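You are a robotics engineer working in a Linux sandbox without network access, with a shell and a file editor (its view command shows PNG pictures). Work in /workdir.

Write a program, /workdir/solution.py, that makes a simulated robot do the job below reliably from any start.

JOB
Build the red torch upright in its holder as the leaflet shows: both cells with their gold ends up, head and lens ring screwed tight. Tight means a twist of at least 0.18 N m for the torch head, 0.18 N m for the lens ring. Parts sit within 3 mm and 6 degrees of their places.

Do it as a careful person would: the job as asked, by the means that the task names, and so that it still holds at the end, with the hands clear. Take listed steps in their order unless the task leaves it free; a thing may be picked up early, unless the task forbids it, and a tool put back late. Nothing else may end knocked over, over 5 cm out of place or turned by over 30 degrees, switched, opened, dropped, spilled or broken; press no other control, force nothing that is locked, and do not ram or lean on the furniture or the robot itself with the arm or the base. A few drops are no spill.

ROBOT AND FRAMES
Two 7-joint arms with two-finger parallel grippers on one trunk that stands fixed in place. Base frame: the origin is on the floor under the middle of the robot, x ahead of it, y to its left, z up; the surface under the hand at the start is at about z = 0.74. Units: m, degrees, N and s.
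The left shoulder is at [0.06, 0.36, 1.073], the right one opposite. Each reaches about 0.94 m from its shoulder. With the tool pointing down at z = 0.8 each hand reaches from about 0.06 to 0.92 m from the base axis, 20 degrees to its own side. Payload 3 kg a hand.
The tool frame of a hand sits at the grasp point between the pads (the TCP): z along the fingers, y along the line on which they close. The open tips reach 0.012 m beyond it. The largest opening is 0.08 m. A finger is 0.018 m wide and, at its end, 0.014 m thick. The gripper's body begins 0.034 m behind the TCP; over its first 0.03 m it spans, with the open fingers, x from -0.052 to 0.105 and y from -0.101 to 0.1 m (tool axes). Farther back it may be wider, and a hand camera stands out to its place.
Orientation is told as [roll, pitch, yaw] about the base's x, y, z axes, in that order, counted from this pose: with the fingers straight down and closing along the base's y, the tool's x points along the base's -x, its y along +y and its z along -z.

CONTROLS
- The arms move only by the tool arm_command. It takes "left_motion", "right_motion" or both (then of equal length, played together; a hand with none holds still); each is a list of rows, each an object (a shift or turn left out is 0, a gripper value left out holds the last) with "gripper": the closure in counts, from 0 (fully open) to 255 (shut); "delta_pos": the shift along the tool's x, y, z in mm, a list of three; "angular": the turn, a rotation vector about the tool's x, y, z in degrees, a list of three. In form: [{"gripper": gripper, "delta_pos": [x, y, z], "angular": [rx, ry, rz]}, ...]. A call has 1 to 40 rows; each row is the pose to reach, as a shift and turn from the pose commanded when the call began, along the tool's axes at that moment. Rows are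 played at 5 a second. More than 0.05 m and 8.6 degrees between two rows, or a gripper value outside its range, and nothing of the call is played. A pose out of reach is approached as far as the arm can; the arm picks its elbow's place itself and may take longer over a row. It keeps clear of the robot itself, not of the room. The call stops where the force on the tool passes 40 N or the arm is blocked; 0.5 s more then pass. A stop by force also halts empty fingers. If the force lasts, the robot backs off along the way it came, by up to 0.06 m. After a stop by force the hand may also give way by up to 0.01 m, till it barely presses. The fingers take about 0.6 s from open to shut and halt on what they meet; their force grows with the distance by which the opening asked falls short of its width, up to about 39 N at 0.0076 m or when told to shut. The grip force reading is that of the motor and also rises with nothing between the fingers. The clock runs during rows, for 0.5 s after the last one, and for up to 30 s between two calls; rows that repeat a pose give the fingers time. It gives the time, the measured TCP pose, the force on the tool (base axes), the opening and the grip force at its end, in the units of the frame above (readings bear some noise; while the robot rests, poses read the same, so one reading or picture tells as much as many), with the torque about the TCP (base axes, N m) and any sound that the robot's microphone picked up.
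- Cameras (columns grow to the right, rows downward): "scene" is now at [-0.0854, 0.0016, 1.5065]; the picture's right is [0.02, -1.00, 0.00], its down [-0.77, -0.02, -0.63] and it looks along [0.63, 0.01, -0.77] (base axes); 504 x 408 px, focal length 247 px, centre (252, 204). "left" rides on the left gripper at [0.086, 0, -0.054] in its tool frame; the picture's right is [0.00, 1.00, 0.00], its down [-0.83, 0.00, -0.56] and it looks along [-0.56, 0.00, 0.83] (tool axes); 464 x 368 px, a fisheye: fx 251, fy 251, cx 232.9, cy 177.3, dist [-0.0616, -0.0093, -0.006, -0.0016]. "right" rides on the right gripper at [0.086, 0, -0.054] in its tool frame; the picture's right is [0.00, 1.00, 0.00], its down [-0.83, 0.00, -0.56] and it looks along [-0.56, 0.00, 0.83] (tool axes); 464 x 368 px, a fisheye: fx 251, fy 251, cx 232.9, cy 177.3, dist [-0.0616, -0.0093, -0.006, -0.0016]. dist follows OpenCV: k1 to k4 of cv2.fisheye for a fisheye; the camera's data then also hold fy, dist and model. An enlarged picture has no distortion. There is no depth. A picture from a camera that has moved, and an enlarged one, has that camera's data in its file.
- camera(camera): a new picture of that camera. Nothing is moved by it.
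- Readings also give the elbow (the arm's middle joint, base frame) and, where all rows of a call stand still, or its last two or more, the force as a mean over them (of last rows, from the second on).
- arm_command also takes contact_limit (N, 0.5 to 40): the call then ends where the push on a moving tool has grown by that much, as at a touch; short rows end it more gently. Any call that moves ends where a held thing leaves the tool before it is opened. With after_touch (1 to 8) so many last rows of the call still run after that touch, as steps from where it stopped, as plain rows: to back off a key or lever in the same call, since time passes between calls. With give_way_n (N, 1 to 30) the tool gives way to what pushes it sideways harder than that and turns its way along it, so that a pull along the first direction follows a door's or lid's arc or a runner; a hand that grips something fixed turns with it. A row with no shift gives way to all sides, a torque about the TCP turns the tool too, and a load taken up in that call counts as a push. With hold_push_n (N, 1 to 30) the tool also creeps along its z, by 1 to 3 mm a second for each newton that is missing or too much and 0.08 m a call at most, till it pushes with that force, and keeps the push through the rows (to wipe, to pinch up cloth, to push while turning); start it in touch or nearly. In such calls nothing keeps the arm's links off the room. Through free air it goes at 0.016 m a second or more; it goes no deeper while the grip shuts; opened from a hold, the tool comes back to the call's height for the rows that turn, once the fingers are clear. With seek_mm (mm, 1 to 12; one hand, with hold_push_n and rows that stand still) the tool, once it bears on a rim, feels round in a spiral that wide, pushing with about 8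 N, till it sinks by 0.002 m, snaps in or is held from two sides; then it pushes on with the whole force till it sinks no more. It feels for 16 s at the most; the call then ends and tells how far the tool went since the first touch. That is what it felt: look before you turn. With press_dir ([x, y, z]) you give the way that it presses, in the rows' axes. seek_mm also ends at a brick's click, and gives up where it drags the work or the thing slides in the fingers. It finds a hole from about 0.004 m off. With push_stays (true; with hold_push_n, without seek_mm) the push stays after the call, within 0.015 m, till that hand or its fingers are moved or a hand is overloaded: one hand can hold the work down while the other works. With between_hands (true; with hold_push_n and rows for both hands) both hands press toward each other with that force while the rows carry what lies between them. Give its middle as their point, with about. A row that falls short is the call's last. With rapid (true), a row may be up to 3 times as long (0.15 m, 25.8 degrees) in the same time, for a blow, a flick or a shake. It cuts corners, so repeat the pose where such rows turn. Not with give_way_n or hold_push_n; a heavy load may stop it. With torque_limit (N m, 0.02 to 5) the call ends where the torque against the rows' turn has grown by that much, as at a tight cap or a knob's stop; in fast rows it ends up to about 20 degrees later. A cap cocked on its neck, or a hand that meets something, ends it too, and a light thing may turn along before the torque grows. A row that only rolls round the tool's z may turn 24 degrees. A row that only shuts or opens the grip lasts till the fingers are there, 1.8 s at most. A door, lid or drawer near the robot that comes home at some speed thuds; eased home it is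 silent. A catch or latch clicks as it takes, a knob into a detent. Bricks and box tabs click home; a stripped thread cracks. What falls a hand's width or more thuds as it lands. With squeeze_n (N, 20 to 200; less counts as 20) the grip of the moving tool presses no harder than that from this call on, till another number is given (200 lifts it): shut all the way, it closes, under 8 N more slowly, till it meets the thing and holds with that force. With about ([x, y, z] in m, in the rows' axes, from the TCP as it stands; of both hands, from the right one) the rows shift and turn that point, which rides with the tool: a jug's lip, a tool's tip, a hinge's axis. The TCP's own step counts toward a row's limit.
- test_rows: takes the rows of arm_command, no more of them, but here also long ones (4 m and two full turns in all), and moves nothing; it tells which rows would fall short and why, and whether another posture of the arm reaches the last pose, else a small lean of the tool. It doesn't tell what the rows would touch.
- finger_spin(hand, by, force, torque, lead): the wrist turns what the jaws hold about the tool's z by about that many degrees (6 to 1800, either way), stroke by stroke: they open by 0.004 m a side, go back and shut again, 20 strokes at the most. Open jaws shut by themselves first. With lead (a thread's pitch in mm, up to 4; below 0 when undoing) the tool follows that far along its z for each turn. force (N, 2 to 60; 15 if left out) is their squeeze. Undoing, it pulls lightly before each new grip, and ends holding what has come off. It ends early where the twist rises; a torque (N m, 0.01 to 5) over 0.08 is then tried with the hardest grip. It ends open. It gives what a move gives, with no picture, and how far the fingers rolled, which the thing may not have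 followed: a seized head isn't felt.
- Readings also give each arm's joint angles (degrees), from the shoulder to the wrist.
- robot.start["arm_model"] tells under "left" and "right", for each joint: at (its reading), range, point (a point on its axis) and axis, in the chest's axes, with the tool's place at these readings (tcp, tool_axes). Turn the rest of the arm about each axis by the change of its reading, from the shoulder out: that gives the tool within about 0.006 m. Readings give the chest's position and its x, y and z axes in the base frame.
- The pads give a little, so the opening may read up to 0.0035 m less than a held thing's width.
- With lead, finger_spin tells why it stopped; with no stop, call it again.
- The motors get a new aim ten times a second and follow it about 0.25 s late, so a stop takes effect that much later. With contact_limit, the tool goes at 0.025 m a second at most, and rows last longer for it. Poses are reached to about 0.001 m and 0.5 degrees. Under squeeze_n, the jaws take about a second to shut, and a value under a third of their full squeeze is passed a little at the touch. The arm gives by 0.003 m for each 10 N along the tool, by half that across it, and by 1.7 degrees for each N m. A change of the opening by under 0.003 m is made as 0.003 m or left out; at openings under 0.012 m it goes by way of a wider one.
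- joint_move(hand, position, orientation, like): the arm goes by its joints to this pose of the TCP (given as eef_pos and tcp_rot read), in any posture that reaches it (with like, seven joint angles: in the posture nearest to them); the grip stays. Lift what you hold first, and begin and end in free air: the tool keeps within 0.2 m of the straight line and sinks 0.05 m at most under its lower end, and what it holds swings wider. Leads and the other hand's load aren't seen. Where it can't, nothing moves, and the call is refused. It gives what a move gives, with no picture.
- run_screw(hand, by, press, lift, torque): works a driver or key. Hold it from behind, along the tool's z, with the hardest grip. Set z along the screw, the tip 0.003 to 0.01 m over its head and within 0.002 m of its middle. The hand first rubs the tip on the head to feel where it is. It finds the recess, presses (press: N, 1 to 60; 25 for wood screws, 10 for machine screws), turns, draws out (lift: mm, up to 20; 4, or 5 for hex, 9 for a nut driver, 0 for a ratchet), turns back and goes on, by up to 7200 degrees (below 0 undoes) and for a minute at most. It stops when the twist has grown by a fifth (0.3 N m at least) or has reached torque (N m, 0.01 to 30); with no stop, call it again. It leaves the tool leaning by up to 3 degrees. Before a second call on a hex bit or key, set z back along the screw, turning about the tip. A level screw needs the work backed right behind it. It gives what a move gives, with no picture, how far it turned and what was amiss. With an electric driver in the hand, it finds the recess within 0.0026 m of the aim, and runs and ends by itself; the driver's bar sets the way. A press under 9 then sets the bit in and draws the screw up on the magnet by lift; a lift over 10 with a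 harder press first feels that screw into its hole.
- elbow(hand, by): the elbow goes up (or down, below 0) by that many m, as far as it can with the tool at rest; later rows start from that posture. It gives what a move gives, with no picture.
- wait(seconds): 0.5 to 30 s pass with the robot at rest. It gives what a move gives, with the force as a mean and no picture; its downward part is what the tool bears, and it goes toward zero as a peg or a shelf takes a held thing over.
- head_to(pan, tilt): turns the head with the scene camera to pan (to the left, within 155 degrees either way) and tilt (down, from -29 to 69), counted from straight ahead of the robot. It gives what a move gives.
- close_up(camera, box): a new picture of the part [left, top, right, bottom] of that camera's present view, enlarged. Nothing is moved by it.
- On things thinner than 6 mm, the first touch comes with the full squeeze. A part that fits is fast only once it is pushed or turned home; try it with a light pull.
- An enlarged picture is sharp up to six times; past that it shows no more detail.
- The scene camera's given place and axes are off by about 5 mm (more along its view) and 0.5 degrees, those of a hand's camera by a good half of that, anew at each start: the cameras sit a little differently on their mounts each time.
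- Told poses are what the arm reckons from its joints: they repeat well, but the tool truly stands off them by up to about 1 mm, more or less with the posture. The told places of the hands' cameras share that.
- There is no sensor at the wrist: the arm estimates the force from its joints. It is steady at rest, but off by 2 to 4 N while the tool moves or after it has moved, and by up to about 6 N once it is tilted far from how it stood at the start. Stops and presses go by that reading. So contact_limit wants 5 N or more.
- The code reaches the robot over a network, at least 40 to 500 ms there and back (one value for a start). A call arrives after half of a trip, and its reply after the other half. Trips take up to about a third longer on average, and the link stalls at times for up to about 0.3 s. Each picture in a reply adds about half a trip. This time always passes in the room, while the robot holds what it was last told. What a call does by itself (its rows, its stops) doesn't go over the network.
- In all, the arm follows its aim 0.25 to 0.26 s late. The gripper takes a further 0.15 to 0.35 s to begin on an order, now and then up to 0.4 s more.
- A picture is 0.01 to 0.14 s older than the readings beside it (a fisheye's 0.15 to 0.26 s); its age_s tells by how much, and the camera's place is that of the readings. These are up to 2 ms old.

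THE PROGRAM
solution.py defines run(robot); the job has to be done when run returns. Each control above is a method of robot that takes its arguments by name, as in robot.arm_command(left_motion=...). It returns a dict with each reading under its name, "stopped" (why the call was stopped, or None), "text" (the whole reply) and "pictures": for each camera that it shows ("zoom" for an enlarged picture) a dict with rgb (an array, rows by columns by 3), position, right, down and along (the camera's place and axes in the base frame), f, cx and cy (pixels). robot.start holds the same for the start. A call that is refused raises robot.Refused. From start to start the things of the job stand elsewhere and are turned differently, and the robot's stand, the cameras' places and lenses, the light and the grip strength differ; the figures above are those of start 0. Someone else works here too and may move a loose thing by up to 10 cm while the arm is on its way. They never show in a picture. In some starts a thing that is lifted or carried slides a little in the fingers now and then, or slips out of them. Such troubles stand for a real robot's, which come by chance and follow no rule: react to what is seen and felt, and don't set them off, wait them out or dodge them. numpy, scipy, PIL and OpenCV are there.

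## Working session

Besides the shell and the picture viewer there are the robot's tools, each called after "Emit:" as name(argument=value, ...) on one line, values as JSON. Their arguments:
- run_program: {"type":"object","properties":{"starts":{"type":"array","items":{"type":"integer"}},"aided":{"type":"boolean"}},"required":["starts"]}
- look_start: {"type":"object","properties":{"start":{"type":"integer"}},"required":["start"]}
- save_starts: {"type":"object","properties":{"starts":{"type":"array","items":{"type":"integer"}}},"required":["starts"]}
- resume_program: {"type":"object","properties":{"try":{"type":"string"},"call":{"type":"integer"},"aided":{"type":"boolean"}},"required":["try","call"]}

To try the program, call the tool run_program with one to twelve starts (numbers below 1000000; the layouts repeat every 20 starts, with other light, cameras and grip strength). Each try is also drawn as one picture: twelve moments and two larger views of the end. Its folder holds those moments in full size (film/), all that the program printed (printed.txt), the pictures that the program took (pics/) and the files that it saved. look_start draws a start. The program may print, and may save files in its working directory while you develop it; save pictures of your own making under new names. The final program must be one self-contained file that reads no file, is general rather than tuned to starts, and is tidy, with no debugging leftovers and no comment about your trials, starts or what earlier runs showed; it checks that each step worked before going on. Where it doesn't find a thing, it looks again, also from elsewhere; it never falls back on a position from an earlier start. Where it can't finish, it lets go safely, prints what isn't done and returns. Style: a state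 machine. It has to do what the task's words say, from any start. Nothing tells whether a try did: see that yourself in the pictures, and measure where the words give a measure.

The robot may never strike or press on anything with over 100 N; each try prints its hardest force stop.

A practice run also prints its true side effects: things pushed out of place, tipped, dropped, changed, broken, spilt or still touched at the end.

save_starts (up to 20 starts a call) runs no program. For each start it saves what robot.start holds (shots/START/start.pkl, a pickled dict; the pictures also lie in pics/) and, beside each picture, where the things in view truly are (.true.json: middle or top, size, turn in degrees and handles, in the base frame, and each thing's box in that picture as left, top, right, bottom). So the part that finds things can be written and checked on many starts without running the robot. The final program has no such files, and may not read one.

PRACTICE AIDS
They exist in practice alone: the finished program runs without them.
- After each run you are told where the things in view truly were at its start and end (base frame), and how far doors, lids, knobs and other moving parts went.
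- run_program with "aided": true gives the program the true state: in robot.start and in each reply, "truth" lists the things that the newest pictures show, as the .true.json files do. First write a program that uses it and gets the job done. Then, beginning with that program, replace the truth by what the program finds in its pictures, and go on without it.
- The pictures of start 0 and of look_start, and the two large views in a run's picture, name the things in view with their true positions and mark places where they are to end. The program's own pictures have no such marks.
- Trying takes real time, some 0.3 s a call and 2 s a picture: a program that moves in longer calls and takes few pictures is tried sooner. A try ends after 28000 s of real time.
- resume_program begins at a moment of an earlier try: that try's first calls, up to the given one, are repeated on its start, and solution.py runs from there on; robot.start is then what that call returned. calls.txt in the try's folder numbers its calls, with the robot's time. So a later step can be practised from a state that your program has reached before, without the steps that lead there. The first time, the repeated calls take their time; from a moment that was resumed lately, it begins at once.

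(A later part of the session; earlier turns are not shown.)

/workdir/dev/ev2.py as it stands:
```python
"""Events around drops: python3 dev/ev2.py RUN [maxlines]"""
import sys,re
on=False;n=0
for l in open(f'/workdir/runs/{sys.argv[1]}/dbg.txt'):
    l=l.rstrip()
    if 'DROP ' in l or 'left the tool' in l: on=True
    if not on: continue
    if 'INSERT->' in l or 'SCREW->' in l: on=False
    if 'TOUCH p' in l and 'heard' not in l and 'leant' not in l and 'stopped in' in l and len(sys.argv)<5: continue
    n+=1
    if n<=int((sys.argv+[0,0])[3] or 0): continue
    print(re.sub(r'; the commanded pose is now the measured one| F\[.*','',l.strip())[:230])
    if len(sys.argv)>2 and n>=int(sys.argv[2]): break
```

Emit:
run_program(starts=[0,1,2,5,6,8,9,13,14,15,16,17], aided=true)

```text
start 0: the program ran to its end; ended at 606 s after 245 calls; force stops 0; side effects: none; picture: runs/026_start0/film.png
truly, at the start (base frame, m): torch barrel middle [0.634, 0.269, 0.808], turned -122.0 degrees; round cell middle [0.476, -0.089, 0.765], turned -83.0 degrees; round cell middle [0.517, 0.31, 0.765], turned 32.0 degrees; lamp insert middle [0.56, 0.157, 0.75], turned 143.0 degrees; mirror cup middle [0.513, 0.041, 0.758], turned -2.0 degrees; torch head middle [0.569, -0.206, 0.765], turned -101.0 degrees; lens ring middle [0.563, -0.098, 0.749], turned -133.0 degrees; lantern globe middle [0.54, -0.325, 0.782], turned -90.0 degrees; leaflet middle [0.806, -0.037, 0.873], turned -99.0 degrees; diffuser middle [0.53, -0.43, 0.775], turned -90.0 degrees; lantern hood middle [0.69, -0.36, 0.763], turned -90.0 degrees
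truly, at the end (base frame, m): torch barrel middle [0.63, 0.03, 0.818], turned -151.0 degrees; lamp insert middle [0.631, 0.03, 0.889], turned 146.0 degrees; mirror cup middle [0.631, 0.03, 0.917], turned -5.0 degrees; torch head middle [0.63, 0.03, 0.901], turned -124.0 degrees; lens ring middle [0.63, 0.03, 0.929], turned -150.0 degrees; lantern globe middle [0.54, -0.325, 0.782], turned -90.0 degrees; diffuser middle [0.53, -0.43, 0.775], turned -90.0 degrees; lantern hood middle [0.69, -0.36, 0.763], turned -90.0 degrees; lantern base middle [0.63, -0.55, 0.815], turned -90.0 degrees; thumb nut middle [0.5, -0.52, 0.748], turned -90.0 degrees; thumb nut middle [0.5, -0.58, 0.748], turned -90.0 degrees; leaflet middle [0.899, -0.55, 0.873], turned -90.0 degrees; leaflet middle [0.806, -0.037, 0.873], turned -99.0 degrees
The torch is built.

start 1: the program ran to its end; ended at 582 s after 245 calls; force stops 0; side effects: none; picture: runs/026_start1/film.png
truly, at the start (base frame, m): torch barrel middle [0.499, -0.051, 0.808], turned -113.0 degrees; round cell middle [0.629, 0.114, 0.765], turned -12.0 degrees; round cell middle [0.695, -0.108, 0.765], turned 158.0 degrees; lamp insert middle [0.711, 0.133, 0.75], turned 90.0 degrees; mirror cup middle [0.682, 0.034, 0.758], turned -135.0 degrees; torch head middle [0.444, -0.223, 0.765], turned 7.0 degrees; lens ring middle [0.568, -0.128, 0.749], turned 21.0 degrees; lantern globe middle [0.54, -0.375, 0.782], turned -90.0 degrees; diffuser middle [0.53, -0.48, 0.775], turned -90.0 degrees; leaflet middle [0.9, 0.035, 0.873], turned -102.0 degrees; lantern hood middle [0.69, -0.41, 0.763], turned -90.0 degrees; thumb nut middle [0.5, -0.57, 0.748], turned -90.0 degrees; lantern base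 middle [0.63, -0.6, 0.815], turned -90.0 degrees; thumb nut middle [0.5, -0.63, 0.748], turned -90.0 degrees
truly, at the end (base frame, m): torch barrel middle [0.63, -0.02, 0.818], turned -90.0 degrees; lamp insert middle [0.631, -0.021, 0.889], turned 85.0 degrees; mirror cup middle [0.631, -0.02, 0.917], turned 114.0 degrees; torch head middle [0.63, -0.02, 0.901], turned -15.0 degrees; lens ring middle [0.63, -0.02, 0.929], turned 13.0 degrees; lantern globe middle [0.54, -0.375, 0.782], turned -90.0 degrees; diffuser middle [0.53, -0.48, 0.775], turned -90.0 degrees; lantern hood middle [0.69, -0.41, 0.763], turned -90.0 degrees; lantern base middle [0.63, -0.6, 0.815], turned -90.0 degrees; thumb nut middle [0.5, -0.57, 0.748], turned -90.0 degrees; thumb nut middle [0.5, -0.63, 0.748], turned -90.0 degrees
The torch is built.

start 2: the program ran to its end; ended at 552 s after 301 calls; force stops 0; side effects: ht cell1 on the floor; picture: runs/026_start2/film.png
truly, at the start (base frame, m): torch barrel middle [0.408, 0.288, 0.808], turned 126.0 degrees; round cell middle [0.42, -0.046, 0.765], turned 15.0 degrees; round cell middle [0.584, 0.188, 0.765], turned -160.0 degrees; lamp insert middle [0.383, 0.041, 0.75], turned -66.0 degrees; mirror cup middle [0.487, 0.089, 0.758], turned -31.0 degrees; torch head middle [0.566, -0.14, 0.765], turned 84.0 degrees; lens ring middle [0.57, -0.055, 0.749], turned 35.0 degrees; lantern globe middle [0.44, -0.325, 0.782], turned -90.0 degrees; lantern hood middle [0.59, -0.36, 0.763], turned -90.0 degrees; diffuser middle [0.43, -0.43, 0.775], turned -90.0 degrees; leaflet middle [0.801, 0.058, 0.873], turned -105.0 degrees
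truly, at the end (base frame, m): torch barrel middle [0.53, 0.03, 0.818], turned -90.0 degrees; round cell middle [0.53, 0.03, 0.803], turned 40.0 degrees; lamp insert middle [0.383, 0.041, 0.75], turned -66.0 degrees; mirror cup middle [0.494, 0.357, 0.757], turned 61.0 degrees; torch head middle [0.577, -0.147, 0.765], turned 95.0 degrees; lens ring middle [0.576, -0.058, 0.749], turned 39.0 degrees; lantern hood middle [0.59, -0.36, 0.763], turned -90.0 degrees; lantern globe middle [0.44, -0.325, 0.782], turned -90.0 degrees; diffuser middle [0.43, -0.43, 0.775], turned -90.0 degrees; lantern base middle [0.53, -0.55, 0.815], turned -90.0 degrees; leaflet middle [0.799, -0.55, 0.873], turned -90.0 degrees; thumb nut middle [0.4, -0.52, 0.748], turned -90.0 degrees; leaflet middle [0.801, 0.058, 0.873], turned -105.0 degrees
Not done: the cell was not found. Left to do: cell, lamp insert, head, mirror cup, lens ring

start 5: the program ran to its end; ended at 817 s after 350 calls; force stops 0; side effects: none; picture: runs/026_start5/film.png
truly, at the start (base frame, m): torch barrel middle [0.621, 0.164, 0.808], turned -156.0 degrees; round cell middle [0.642, 0.084, 0.765], turned -39.0 degrees; round cell middle [0.471, 0.039, 0.765], turned 96.0 degrees; lamp insert middle [0.465, 0.179, 0.75], turned -6.0 degrees; mirror cup middle [0.557, -0.089, 0.758], turned 125.0 degrees; torch head middle [0.734, -0.285, 0.765], turned 162.0 degrees; lens ring middle [0.504, -0.207, 0.749], turned 109.0 degrees; lantern globe middle [0.49, -0.375, 0.782], turned -90.0 degrees; lantern hood middle [0.64, -0.41, 0.763], turned -90.0 degrees; diffuser middle [0.48, -0.48, 0.775], turned -90.0 degrees; leaflet middle [0.829, 0.019, 0.873], turned -84.0 degrees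; thumb nut middle [0.45, -0.57, 0.748], turned -90.0 degrees; lantern base middle [0.58, -0.6, 0.815], turned -90.0 degrees
truly, at the end (base frame, m): torch barrel middle [0.58, -0.02, 0.818], turned -151.0 degrees; mirror cup middle [0.58, -0.02, 0.917], turned 120.0 degrees; torch head middle [0.58, -0.02, 0.901], turned -121.0 degrees; lens ring middle [0.58, -0.02, 0.929], turned 67.0 degrees; lantern globe middle [0.49, -0.375, 0.782], turned -90.0 degrees; lantern hood middle [0.64, -0.41, 0.763], turned -90.0 degrees; diffuser middle [0.48, -0.48, 0.775], turned -90.0 degrees; lantern base middle [0.58, -0.6, 0.815], turned -90.0 degrees; thumb nut middle [0.45, -0.57, 0.748], turned -90.0 degrees; leaflet middle [0.849, -0.6, 0.873], turned -90.0 degrees
The torch is built.

start 6: the program ran to its end; ended at 664 s after 305 calls; force stops 0; side effects: none; picture: runs/026_start6/film.png
truly, at the start (base frame, m): torch barrel middle [0.62, 0.134, 0.808], turned -80.0 degrees; round cell middle [0.557, 0.221, 0.765], turned -167.0 degrees; round cell middle [0.797, 0.295, 0.765], turned 27.0 degrees; lamp insert middle [0.799, -0.074, 0.75], turned -67.0 degrees; mirror cup middle [0.716, 0.177, 0.758], turned -13.0 degrees; torch head middle [0.601, -0.123, 0.765], turned -147.0 degrees; lens ring middle [0.66, -0.217, 0.749], turned -164.0 degrees; lantern globe middle [0.64, -0.325, 0.782], turned -90.0 degrees; diffuser middle [0.63, -0.43, 0.775], turned -90.0 degrees
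truly, at the end (base frame, m): torch barrel middle [0.73, 0.03, 0.818], turned -89.0 degrees; mirror cup middle [0.731, 0.03, 0.917], turned -12.0 degrees; torch head middle [0.73, 0.03, 0.901], turned -173.0 degrees; lens ring middle [0.73, 0.03, 0.929], turned -6.0 degrees; lantern globe middle [0.64, -0.325, 0.782], turned -90.0 degrees; diffuser middle [0.63, -0.43, 0.775], turned -90.0 degrees; thumb nut middle [0.6, -0.52, 0.748], turned -90.0 degrees; lantern hood middle [0.79, -0.36, 0.763], turned -90.0 degrees; lantern base middle [0.73, -0.55, 0.815], turned -90.0 degrees; thumb nut middle [0.6, -0.58, 0.748], turned -90.0 degrees
The torch is built.

start 8: the program ran to its end; ended at 826 s after 299 calls; force stops 0; side effects: none; picture: runs/026_start8/film.png
truly, at the start (base frame, m): torch barrel middle [0.513, 0.028, 0.808], turned 66.0 degrees; round cell middle [0.702, 0.096, 0.765], turned 33.0 degrees; round cell middle [0.688, 0.185, 0.765], turned 131.0 degrees; lamp insert middle [0.627, 0.051, 0.75], turned 59.0 degrees; mirror cup middle [0.715, -0.131, 0.758], turned 177.0 degrees; torch head middle [0.568, -0.045, 0.765], turned 92.0 degrees; lens ring middle [0.684, -0.321, 0.749], turned -175.0 degrees; lantern globe middle [0.59, -0.425, 0.782], turned -90.0 degrees; diffuser middle [0.58, -0.53, 0.775], turned -90.0 degrees; lantern hood middle [0.74, -0.46, 0.763], turned -90.0 degrees; thumb nut middle [0.55, -0.62, 0.748], turned -90.0 degrees
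truly, at the end (base frame, m): torch barrel middle [0.68, -0.07, 0.818], turned 150.0 degrees; round cell middle [0.681, -0.07, 0.853], turned 15.0 degrees; lamp insert middle [0.681, -0.07, 0.889], turned 52.0 degrees; mirror cup middle [0.68, -0.07, 0.917], turned 154.0 degrees; torch head middle [0.68, -0.07, 0.901], turned 76.0 degrees; lens ring middle [0.68, -0.07, 0.929], turned -165.0 degrees; lantern globe middle [0.59, -0.425, 0.782], turned -90.0 degrees; diffuser middle [0.58, -0.53, 0.775], turned -90.0 degrees; lantern hood middle [0.74, -0.46, 0.763], turned -90.0 degrees; thumb nut middle [0.55, -0.62, 0.748], turned -90.0 degrees; lantern base middle [0.68, -0.65, 0.815], turned -90.0 degrees
The torch is built.

start 9: the program ran to its end; ended at 831 s after 351 calls; force stops 0; side effects: ht cell0 was dropped, not set down; picture: runs/026_start9/film.png
truly, at the start (base frame, m): torch barrel middle [0.469, -0.119, 0.808], turned -177.0 degrees; round cell middle [0.443, -0.063, 0.765], turned 25.0 degrees; round cell middle [0.558, 0.013, 0.765], turned -31.0 degrees; lamp insert middle [0.682, 0.033, 0.75], turned 158.0 degrees; mirror cup middle [0.586, -0.232, 0.758], turned -169.0 degrees; torch head middle [0.6, 0.097, 0.765], turned -175.0 degrees; lens ring middle [0.56, -0.319, 0.749], turned -117.0 degrees; lantern globe middle [0.49, -0.425, 0.782], turned -90.0 degrees; diffuser middle [0.48, -0.53, 0.775], turned -90.0 degrees; lantern hood middle [0.64, -0.46, 0.763], turned -90.0 degrees; leaflet middle [0.842, -0.021, 0.873], turned -89.0 degrees; thumb nut middle [0.45, -0.62, 0.748], turned -90.0 degrees; lantern base middle [0.58, -0.65, 0.815], turned -90.0 degrees; thumb nut middle [0.45, -0.68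, 0.748], turned -90.0 degrees
truly, at the end (base frame, m): torch barrel middle [0.58, -0.07, 0.818], turned -149.0 degrees; mirror cup middle [0.581, -0.07, 0.917], turned 180.0 degrees; torch head middle [0.58, -0.07, 0.901], turned 161.0 degrees; lens ring middle [0.58, -0.07, 0.929], turned -53.0 degrees; lantern globe middle [0.49, -0.425, 0.782], turned -90.0 degrees; lantern hood middle [0.64, -0.46, 0.763], turned -90.0 degrees; diffuser middle [0.48, -0.53, 0.775], turned -90.0 degrees; lantern base middle [0.58, -0.65, 0.815], turned -90.0 degrees
The torch is built.

start 13: the program ran to its end; ended at 985 s after 471 calls; force stops 0; side effects: ht cell0 was dropped, not set down; picture: runs/026_start13/film.png
truly, at the start (base frame, m): torch barrel middle [0.793, 0.07, 0.808], turned 69.0 degrees; round cell middle [0.697, -0.196, 0.765], turned 2.0 degrees; round cell middle [0.669, 0.222, 0.765], turned -22.0 degrees; lamp insert middle [0.726, 0.285, 0.75], turned 171.0 degrees; mirror cup middle [0.681, 0.095, 0.758], turned -176.0 degrees; torch head middle [0.84, -0.1, 0.765], turned -21.0 degrees; lens ring middle [0.615, -0.092, 0.749], turned 19.0 degrees; lantern globe middle [0.64, -0.375, 0.782], turned -90.0 degrees; diffuser middle [0.63, -0.48, 0.775], turned -90.0 degrees
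truly, at the end (base frame, m): torch barrel middle [0.73, -0.02, 0.818], turned 90.0 degrees; mirror cup middle [0.73, -0.02, 0.917], turned 170.0 degrees; torch head middle [0.73, -0.02, 0.901], turned -24.0 degrees; lens ring middle [0.73, -0.02, 0.929], turned 81.0 degrees; lantern globe middle [0.64, -0.375, 0.782], turned -90.0 degrees; diffuser middle [0.63, -0.48, 0.775], turned -90.0 degrees; lantern hood middle [0.79, -0.41, 0.763], turned -90.0 degrees; thumb nut middle [0.6, -0.57, 0.748], turned -90.0 degrees; lantern base middle [0.73, -0.6, 0.815], turned -90.0 degrees; thumb nut middle [0.6, -0.63, 0.748], turned -90.0 degrees
The torch is built.

start 14: the program ran to its end; ended at 748 s after 281 calls; force stops 0; side effects: none; picture: runs/026_start14/film.png
truly, at the start (base frame, m): torch barrel middle [0.806, 0.21, 0.808], turned -151.0 degrees; round cell middle [0.543, 0.276, 0.765], turned 3.0 degrees; round cell middle [0.601, 0.111, 0.765], turned 10.0 degrees; lamp insert middle [0.696, 0.184, 0.75], turned 49.0 degrees; mirror cup middle [0.793, -0.022, 0.758], turned -119.0 degrees; torch head middle [0.621, -0.062, 0.765], turned 12.0 degrees; lens ring middle [0.748, -0.136, 0.749], turned -25.0 degrees; lantern globe middle [0.59, -0.325, 0.782], turned -90.0 degrees; diffuser middle [0.58, -0.43, 0.775], turned -90.0 degrees; lantern hood middle [0.74, -0.36, 0.763], turned -90.0 degrees
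truly, at the end (base frame, m): torch barrel middle [0.68, 0.03, 0.818], turned -150.0 degrees; mirror cup middle [0.68, 0.03, 0.917], turned 180.0 degrees; torch head middle [0.68, 0.03, 0.901], turned -6.0 degrees; lens ring middle [0.68, 0.03, 0.929], turned -37.0 degrees; lantern globe middle [0.59, -0.325, 0.782], turned -90.0 degrees; diffuser middle [0.58, -0.43, 0.775], turned -90.0 degrees; lantern hood middle [0.74, -0.36, 0.763], turned -90.0 degrees; thumb nut middle [0.55, -0.52, 0.748], turned -90.0 degrees; lantern base middle [0.68, -0.55, 0.815], turned -90.0 degrees; thumb nut middle [0.55, -0.58, 0.748], turned -90.0 degrees
The torch is built.

start 15: the program ran to its end; ended at 601 s after 255 calls; force stops 0; side effects: none; picture: runs/026_start15/film.png
truly, at the start (base frame, m): torch barrel middle [0.588, -0.236, 0.808], turned 159.0 degrees; round cell middle [0.627, 0.098, 0.765], turned -110.0 degrees; round cell middle [0.54, 0.045, 0.765], turned -19.0 degrees; lamp insert middle [0.624, 0.022, 0.75], turned -118.0 degrees; mirror cup middle [0.419, -0.115, 0.758], turned -143.0 degrees; torch head middle [0.457, 0.067, 0.765], turned -18.0 degrees; lens ring middle [0.424, -0.235, 0.749], turned 6.0 degrees; lantern globe middle [0.49, -0.425, 0.782], turned -90.0 degrees; diffuser middle [0.48, -0.53, 0.775], turned -90.0 degrees; lantern hood middle [0.64, -0.46, 0.763], turned -90.0 degrees; thumb nut middle [0.45, -0.62, 0.748], turned -90.0 degrees; lantern base middle [0.58, -0.65, 0.815], turned -90.0 degrees; leaflet middle [0.884, -0.083, 0.873], turned -87.0 degrees; thumb nut middle [0.45, -0.68, 0.748], turned -90.0 degrees
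truly, at the end (base frame, m): torch barrel middle [0.58, -0.07, 0.818], turned 150.0 degrees; mirror cup middle [0.58, -0.07, 0.917], turned -147.0 degrees; torch head middle [0.58, -0.07, 0.901], turned -81.0 degrees; lens ring middle [0.58, -0.07, 0.929], turned -69.0 degrees; lantern globe middle [0.49, -0.425, 0.782], turned -90.0 degrees; lantern hood middle [0.64, -0.46, 0.763], turned -90.0 degrees; diffuser middle [0.48, -0.53, 0.775], turned -90.0 degrees; lantern base middle [0.58, -0.65, 0.815], turned -90.0 degrees
The torch is built.

start 16: the program ran to its end; ended at 687 s after 244 calls; force stops 0; side effects: none; picture: runs/026_start16/film.png
truly, at the start (base frame, m): torch barrel middle [0.711, 0.227, 0.808], turned -41.0 degrees; round cell middle [0.621, 0.235, 0.765], turned 106.0 degrees; round cell middle [0.794, 0.028, 0.765], turned -83.0 degrees; lamp insert middle [0.57, 0.359, 0.75], turned 80.0 degrees; mirror cup middle [0.515, -0.073, 0.758], turned 159.0 degrees; torch head middle [0.516, 0.049, 0.765], turned 52.0 degrees; lens ring middle [0.669, -0.128, 0.749], turned 44.0 degrees; lantern globe middle [0.59, -0.325, 0.782], turned -90.0 degrees; diffuser middle [0.58, -0.43, 0.775], turned -90.0 degrees; thumb nut middle [0.55, -0.52, 0.748], turned -90.0 degrees; lantern hood middle [0.74, -0.36, 0.763], turned -90.0 degrees; thumb nut middle [0.55, -0.58, 0.748], turned -90.0 degrees; lantern base middle [0.68, -0.55, 0.815], turned -90.0 degrees
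truly, at the end (base frame, m): torch barrel middle [0.68, 0.03, 0.818], turned -92.0 degrees; mirror cup middle [0.681, 0.03, 0.917], turned 154.0 degrees; torch head middle [0.68, 0.03, 0.901], turned 29.0 degrees; lens ring middle [0.68, 0.03, 0.929], turned 25.0 degrees; lantern globe middle [0.59, -0.325, 0.782], turned -90.0 degrees; diffuser middle [0.58, -0.43, 0.775], turned -90.0 degrees; lantern hood middle [0.74, -0.36, 0.763], turned -90.0 degrees; thumb nut middle [0.55, -0.52, 0.748], turned -90.0 degrees; lantern base middle [0.68, -0.55, 0.815], turned -90.0 degrees; thumb nut middle [0.55, -0.58, 0.748], turned -90.0 degrees
The torch is built.

start 17: the program ran to its end; ended at 654 s after 269 calls; force stops 0; side effects: none; picture: runs/026_start17/film.png
truly, at the start (base frame, m): torch barrel middle [0.842, 0.067, 0.808], turned -169.0 degrees; round cell middle [0.78, 0.052, 0.765], turned 126.0 degrees; round cell middle [0.704, -0.18, 0.765], turned 49.0 degrees; lamp insert middle [0.612, -0.06, 0.75], turned 166.0 degrees; mirror cup middle [0.704, 0.068, 0.758], turned 98.0 degrees; torch head middle [0.608, -0.184, 0.765], turned -34.0 degrees; lens ring middle [0.617, -0.327, 0.749], turned 177.0 degrees; lantern globe middle [0.64, -0.425, 0.782], turned -90.0 degrees; diffuser middle [0.63, -0.53, 0.775], turned -90.0 degrees; lantern hood middle [0.79, -0.46, 0.763], turned -90.0 degrees; thumb nut middle [0.6, -0.62, 0.748], turned -90.0 degrees
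truly, at the end (base frame, m): torch barrel middle [0.73, -0.07, 0.818], turned 150.0 degrees; round cell middle [0.73, -0.07, 0.853], turned 127.0 degrees; lamp insert middle [0.73, -0.07, 0.889], turned 163.0 degrees; mirror cup middle [0.73, -0.07, 0.917], turned 99.0 degrees; torch head middle [0.73, -0.07, 0.901], turned -60.0 degrees; lens ring middle [0.73, -0.07, 0.929], turned -50.0 degrees; lantern globe middle [0.64, -0.425, 0.782], turned -90.0 degrees; diffuser middle [0.63, -0.53, 0.775], turned -90.0 degrees; lantern hood middle [0.79, -0.46, 0.763], turned -90.0 degrees; thumb nut middle [0.6, -0.62, 0.748], turned -90.0 degrees
The torch is built.
```

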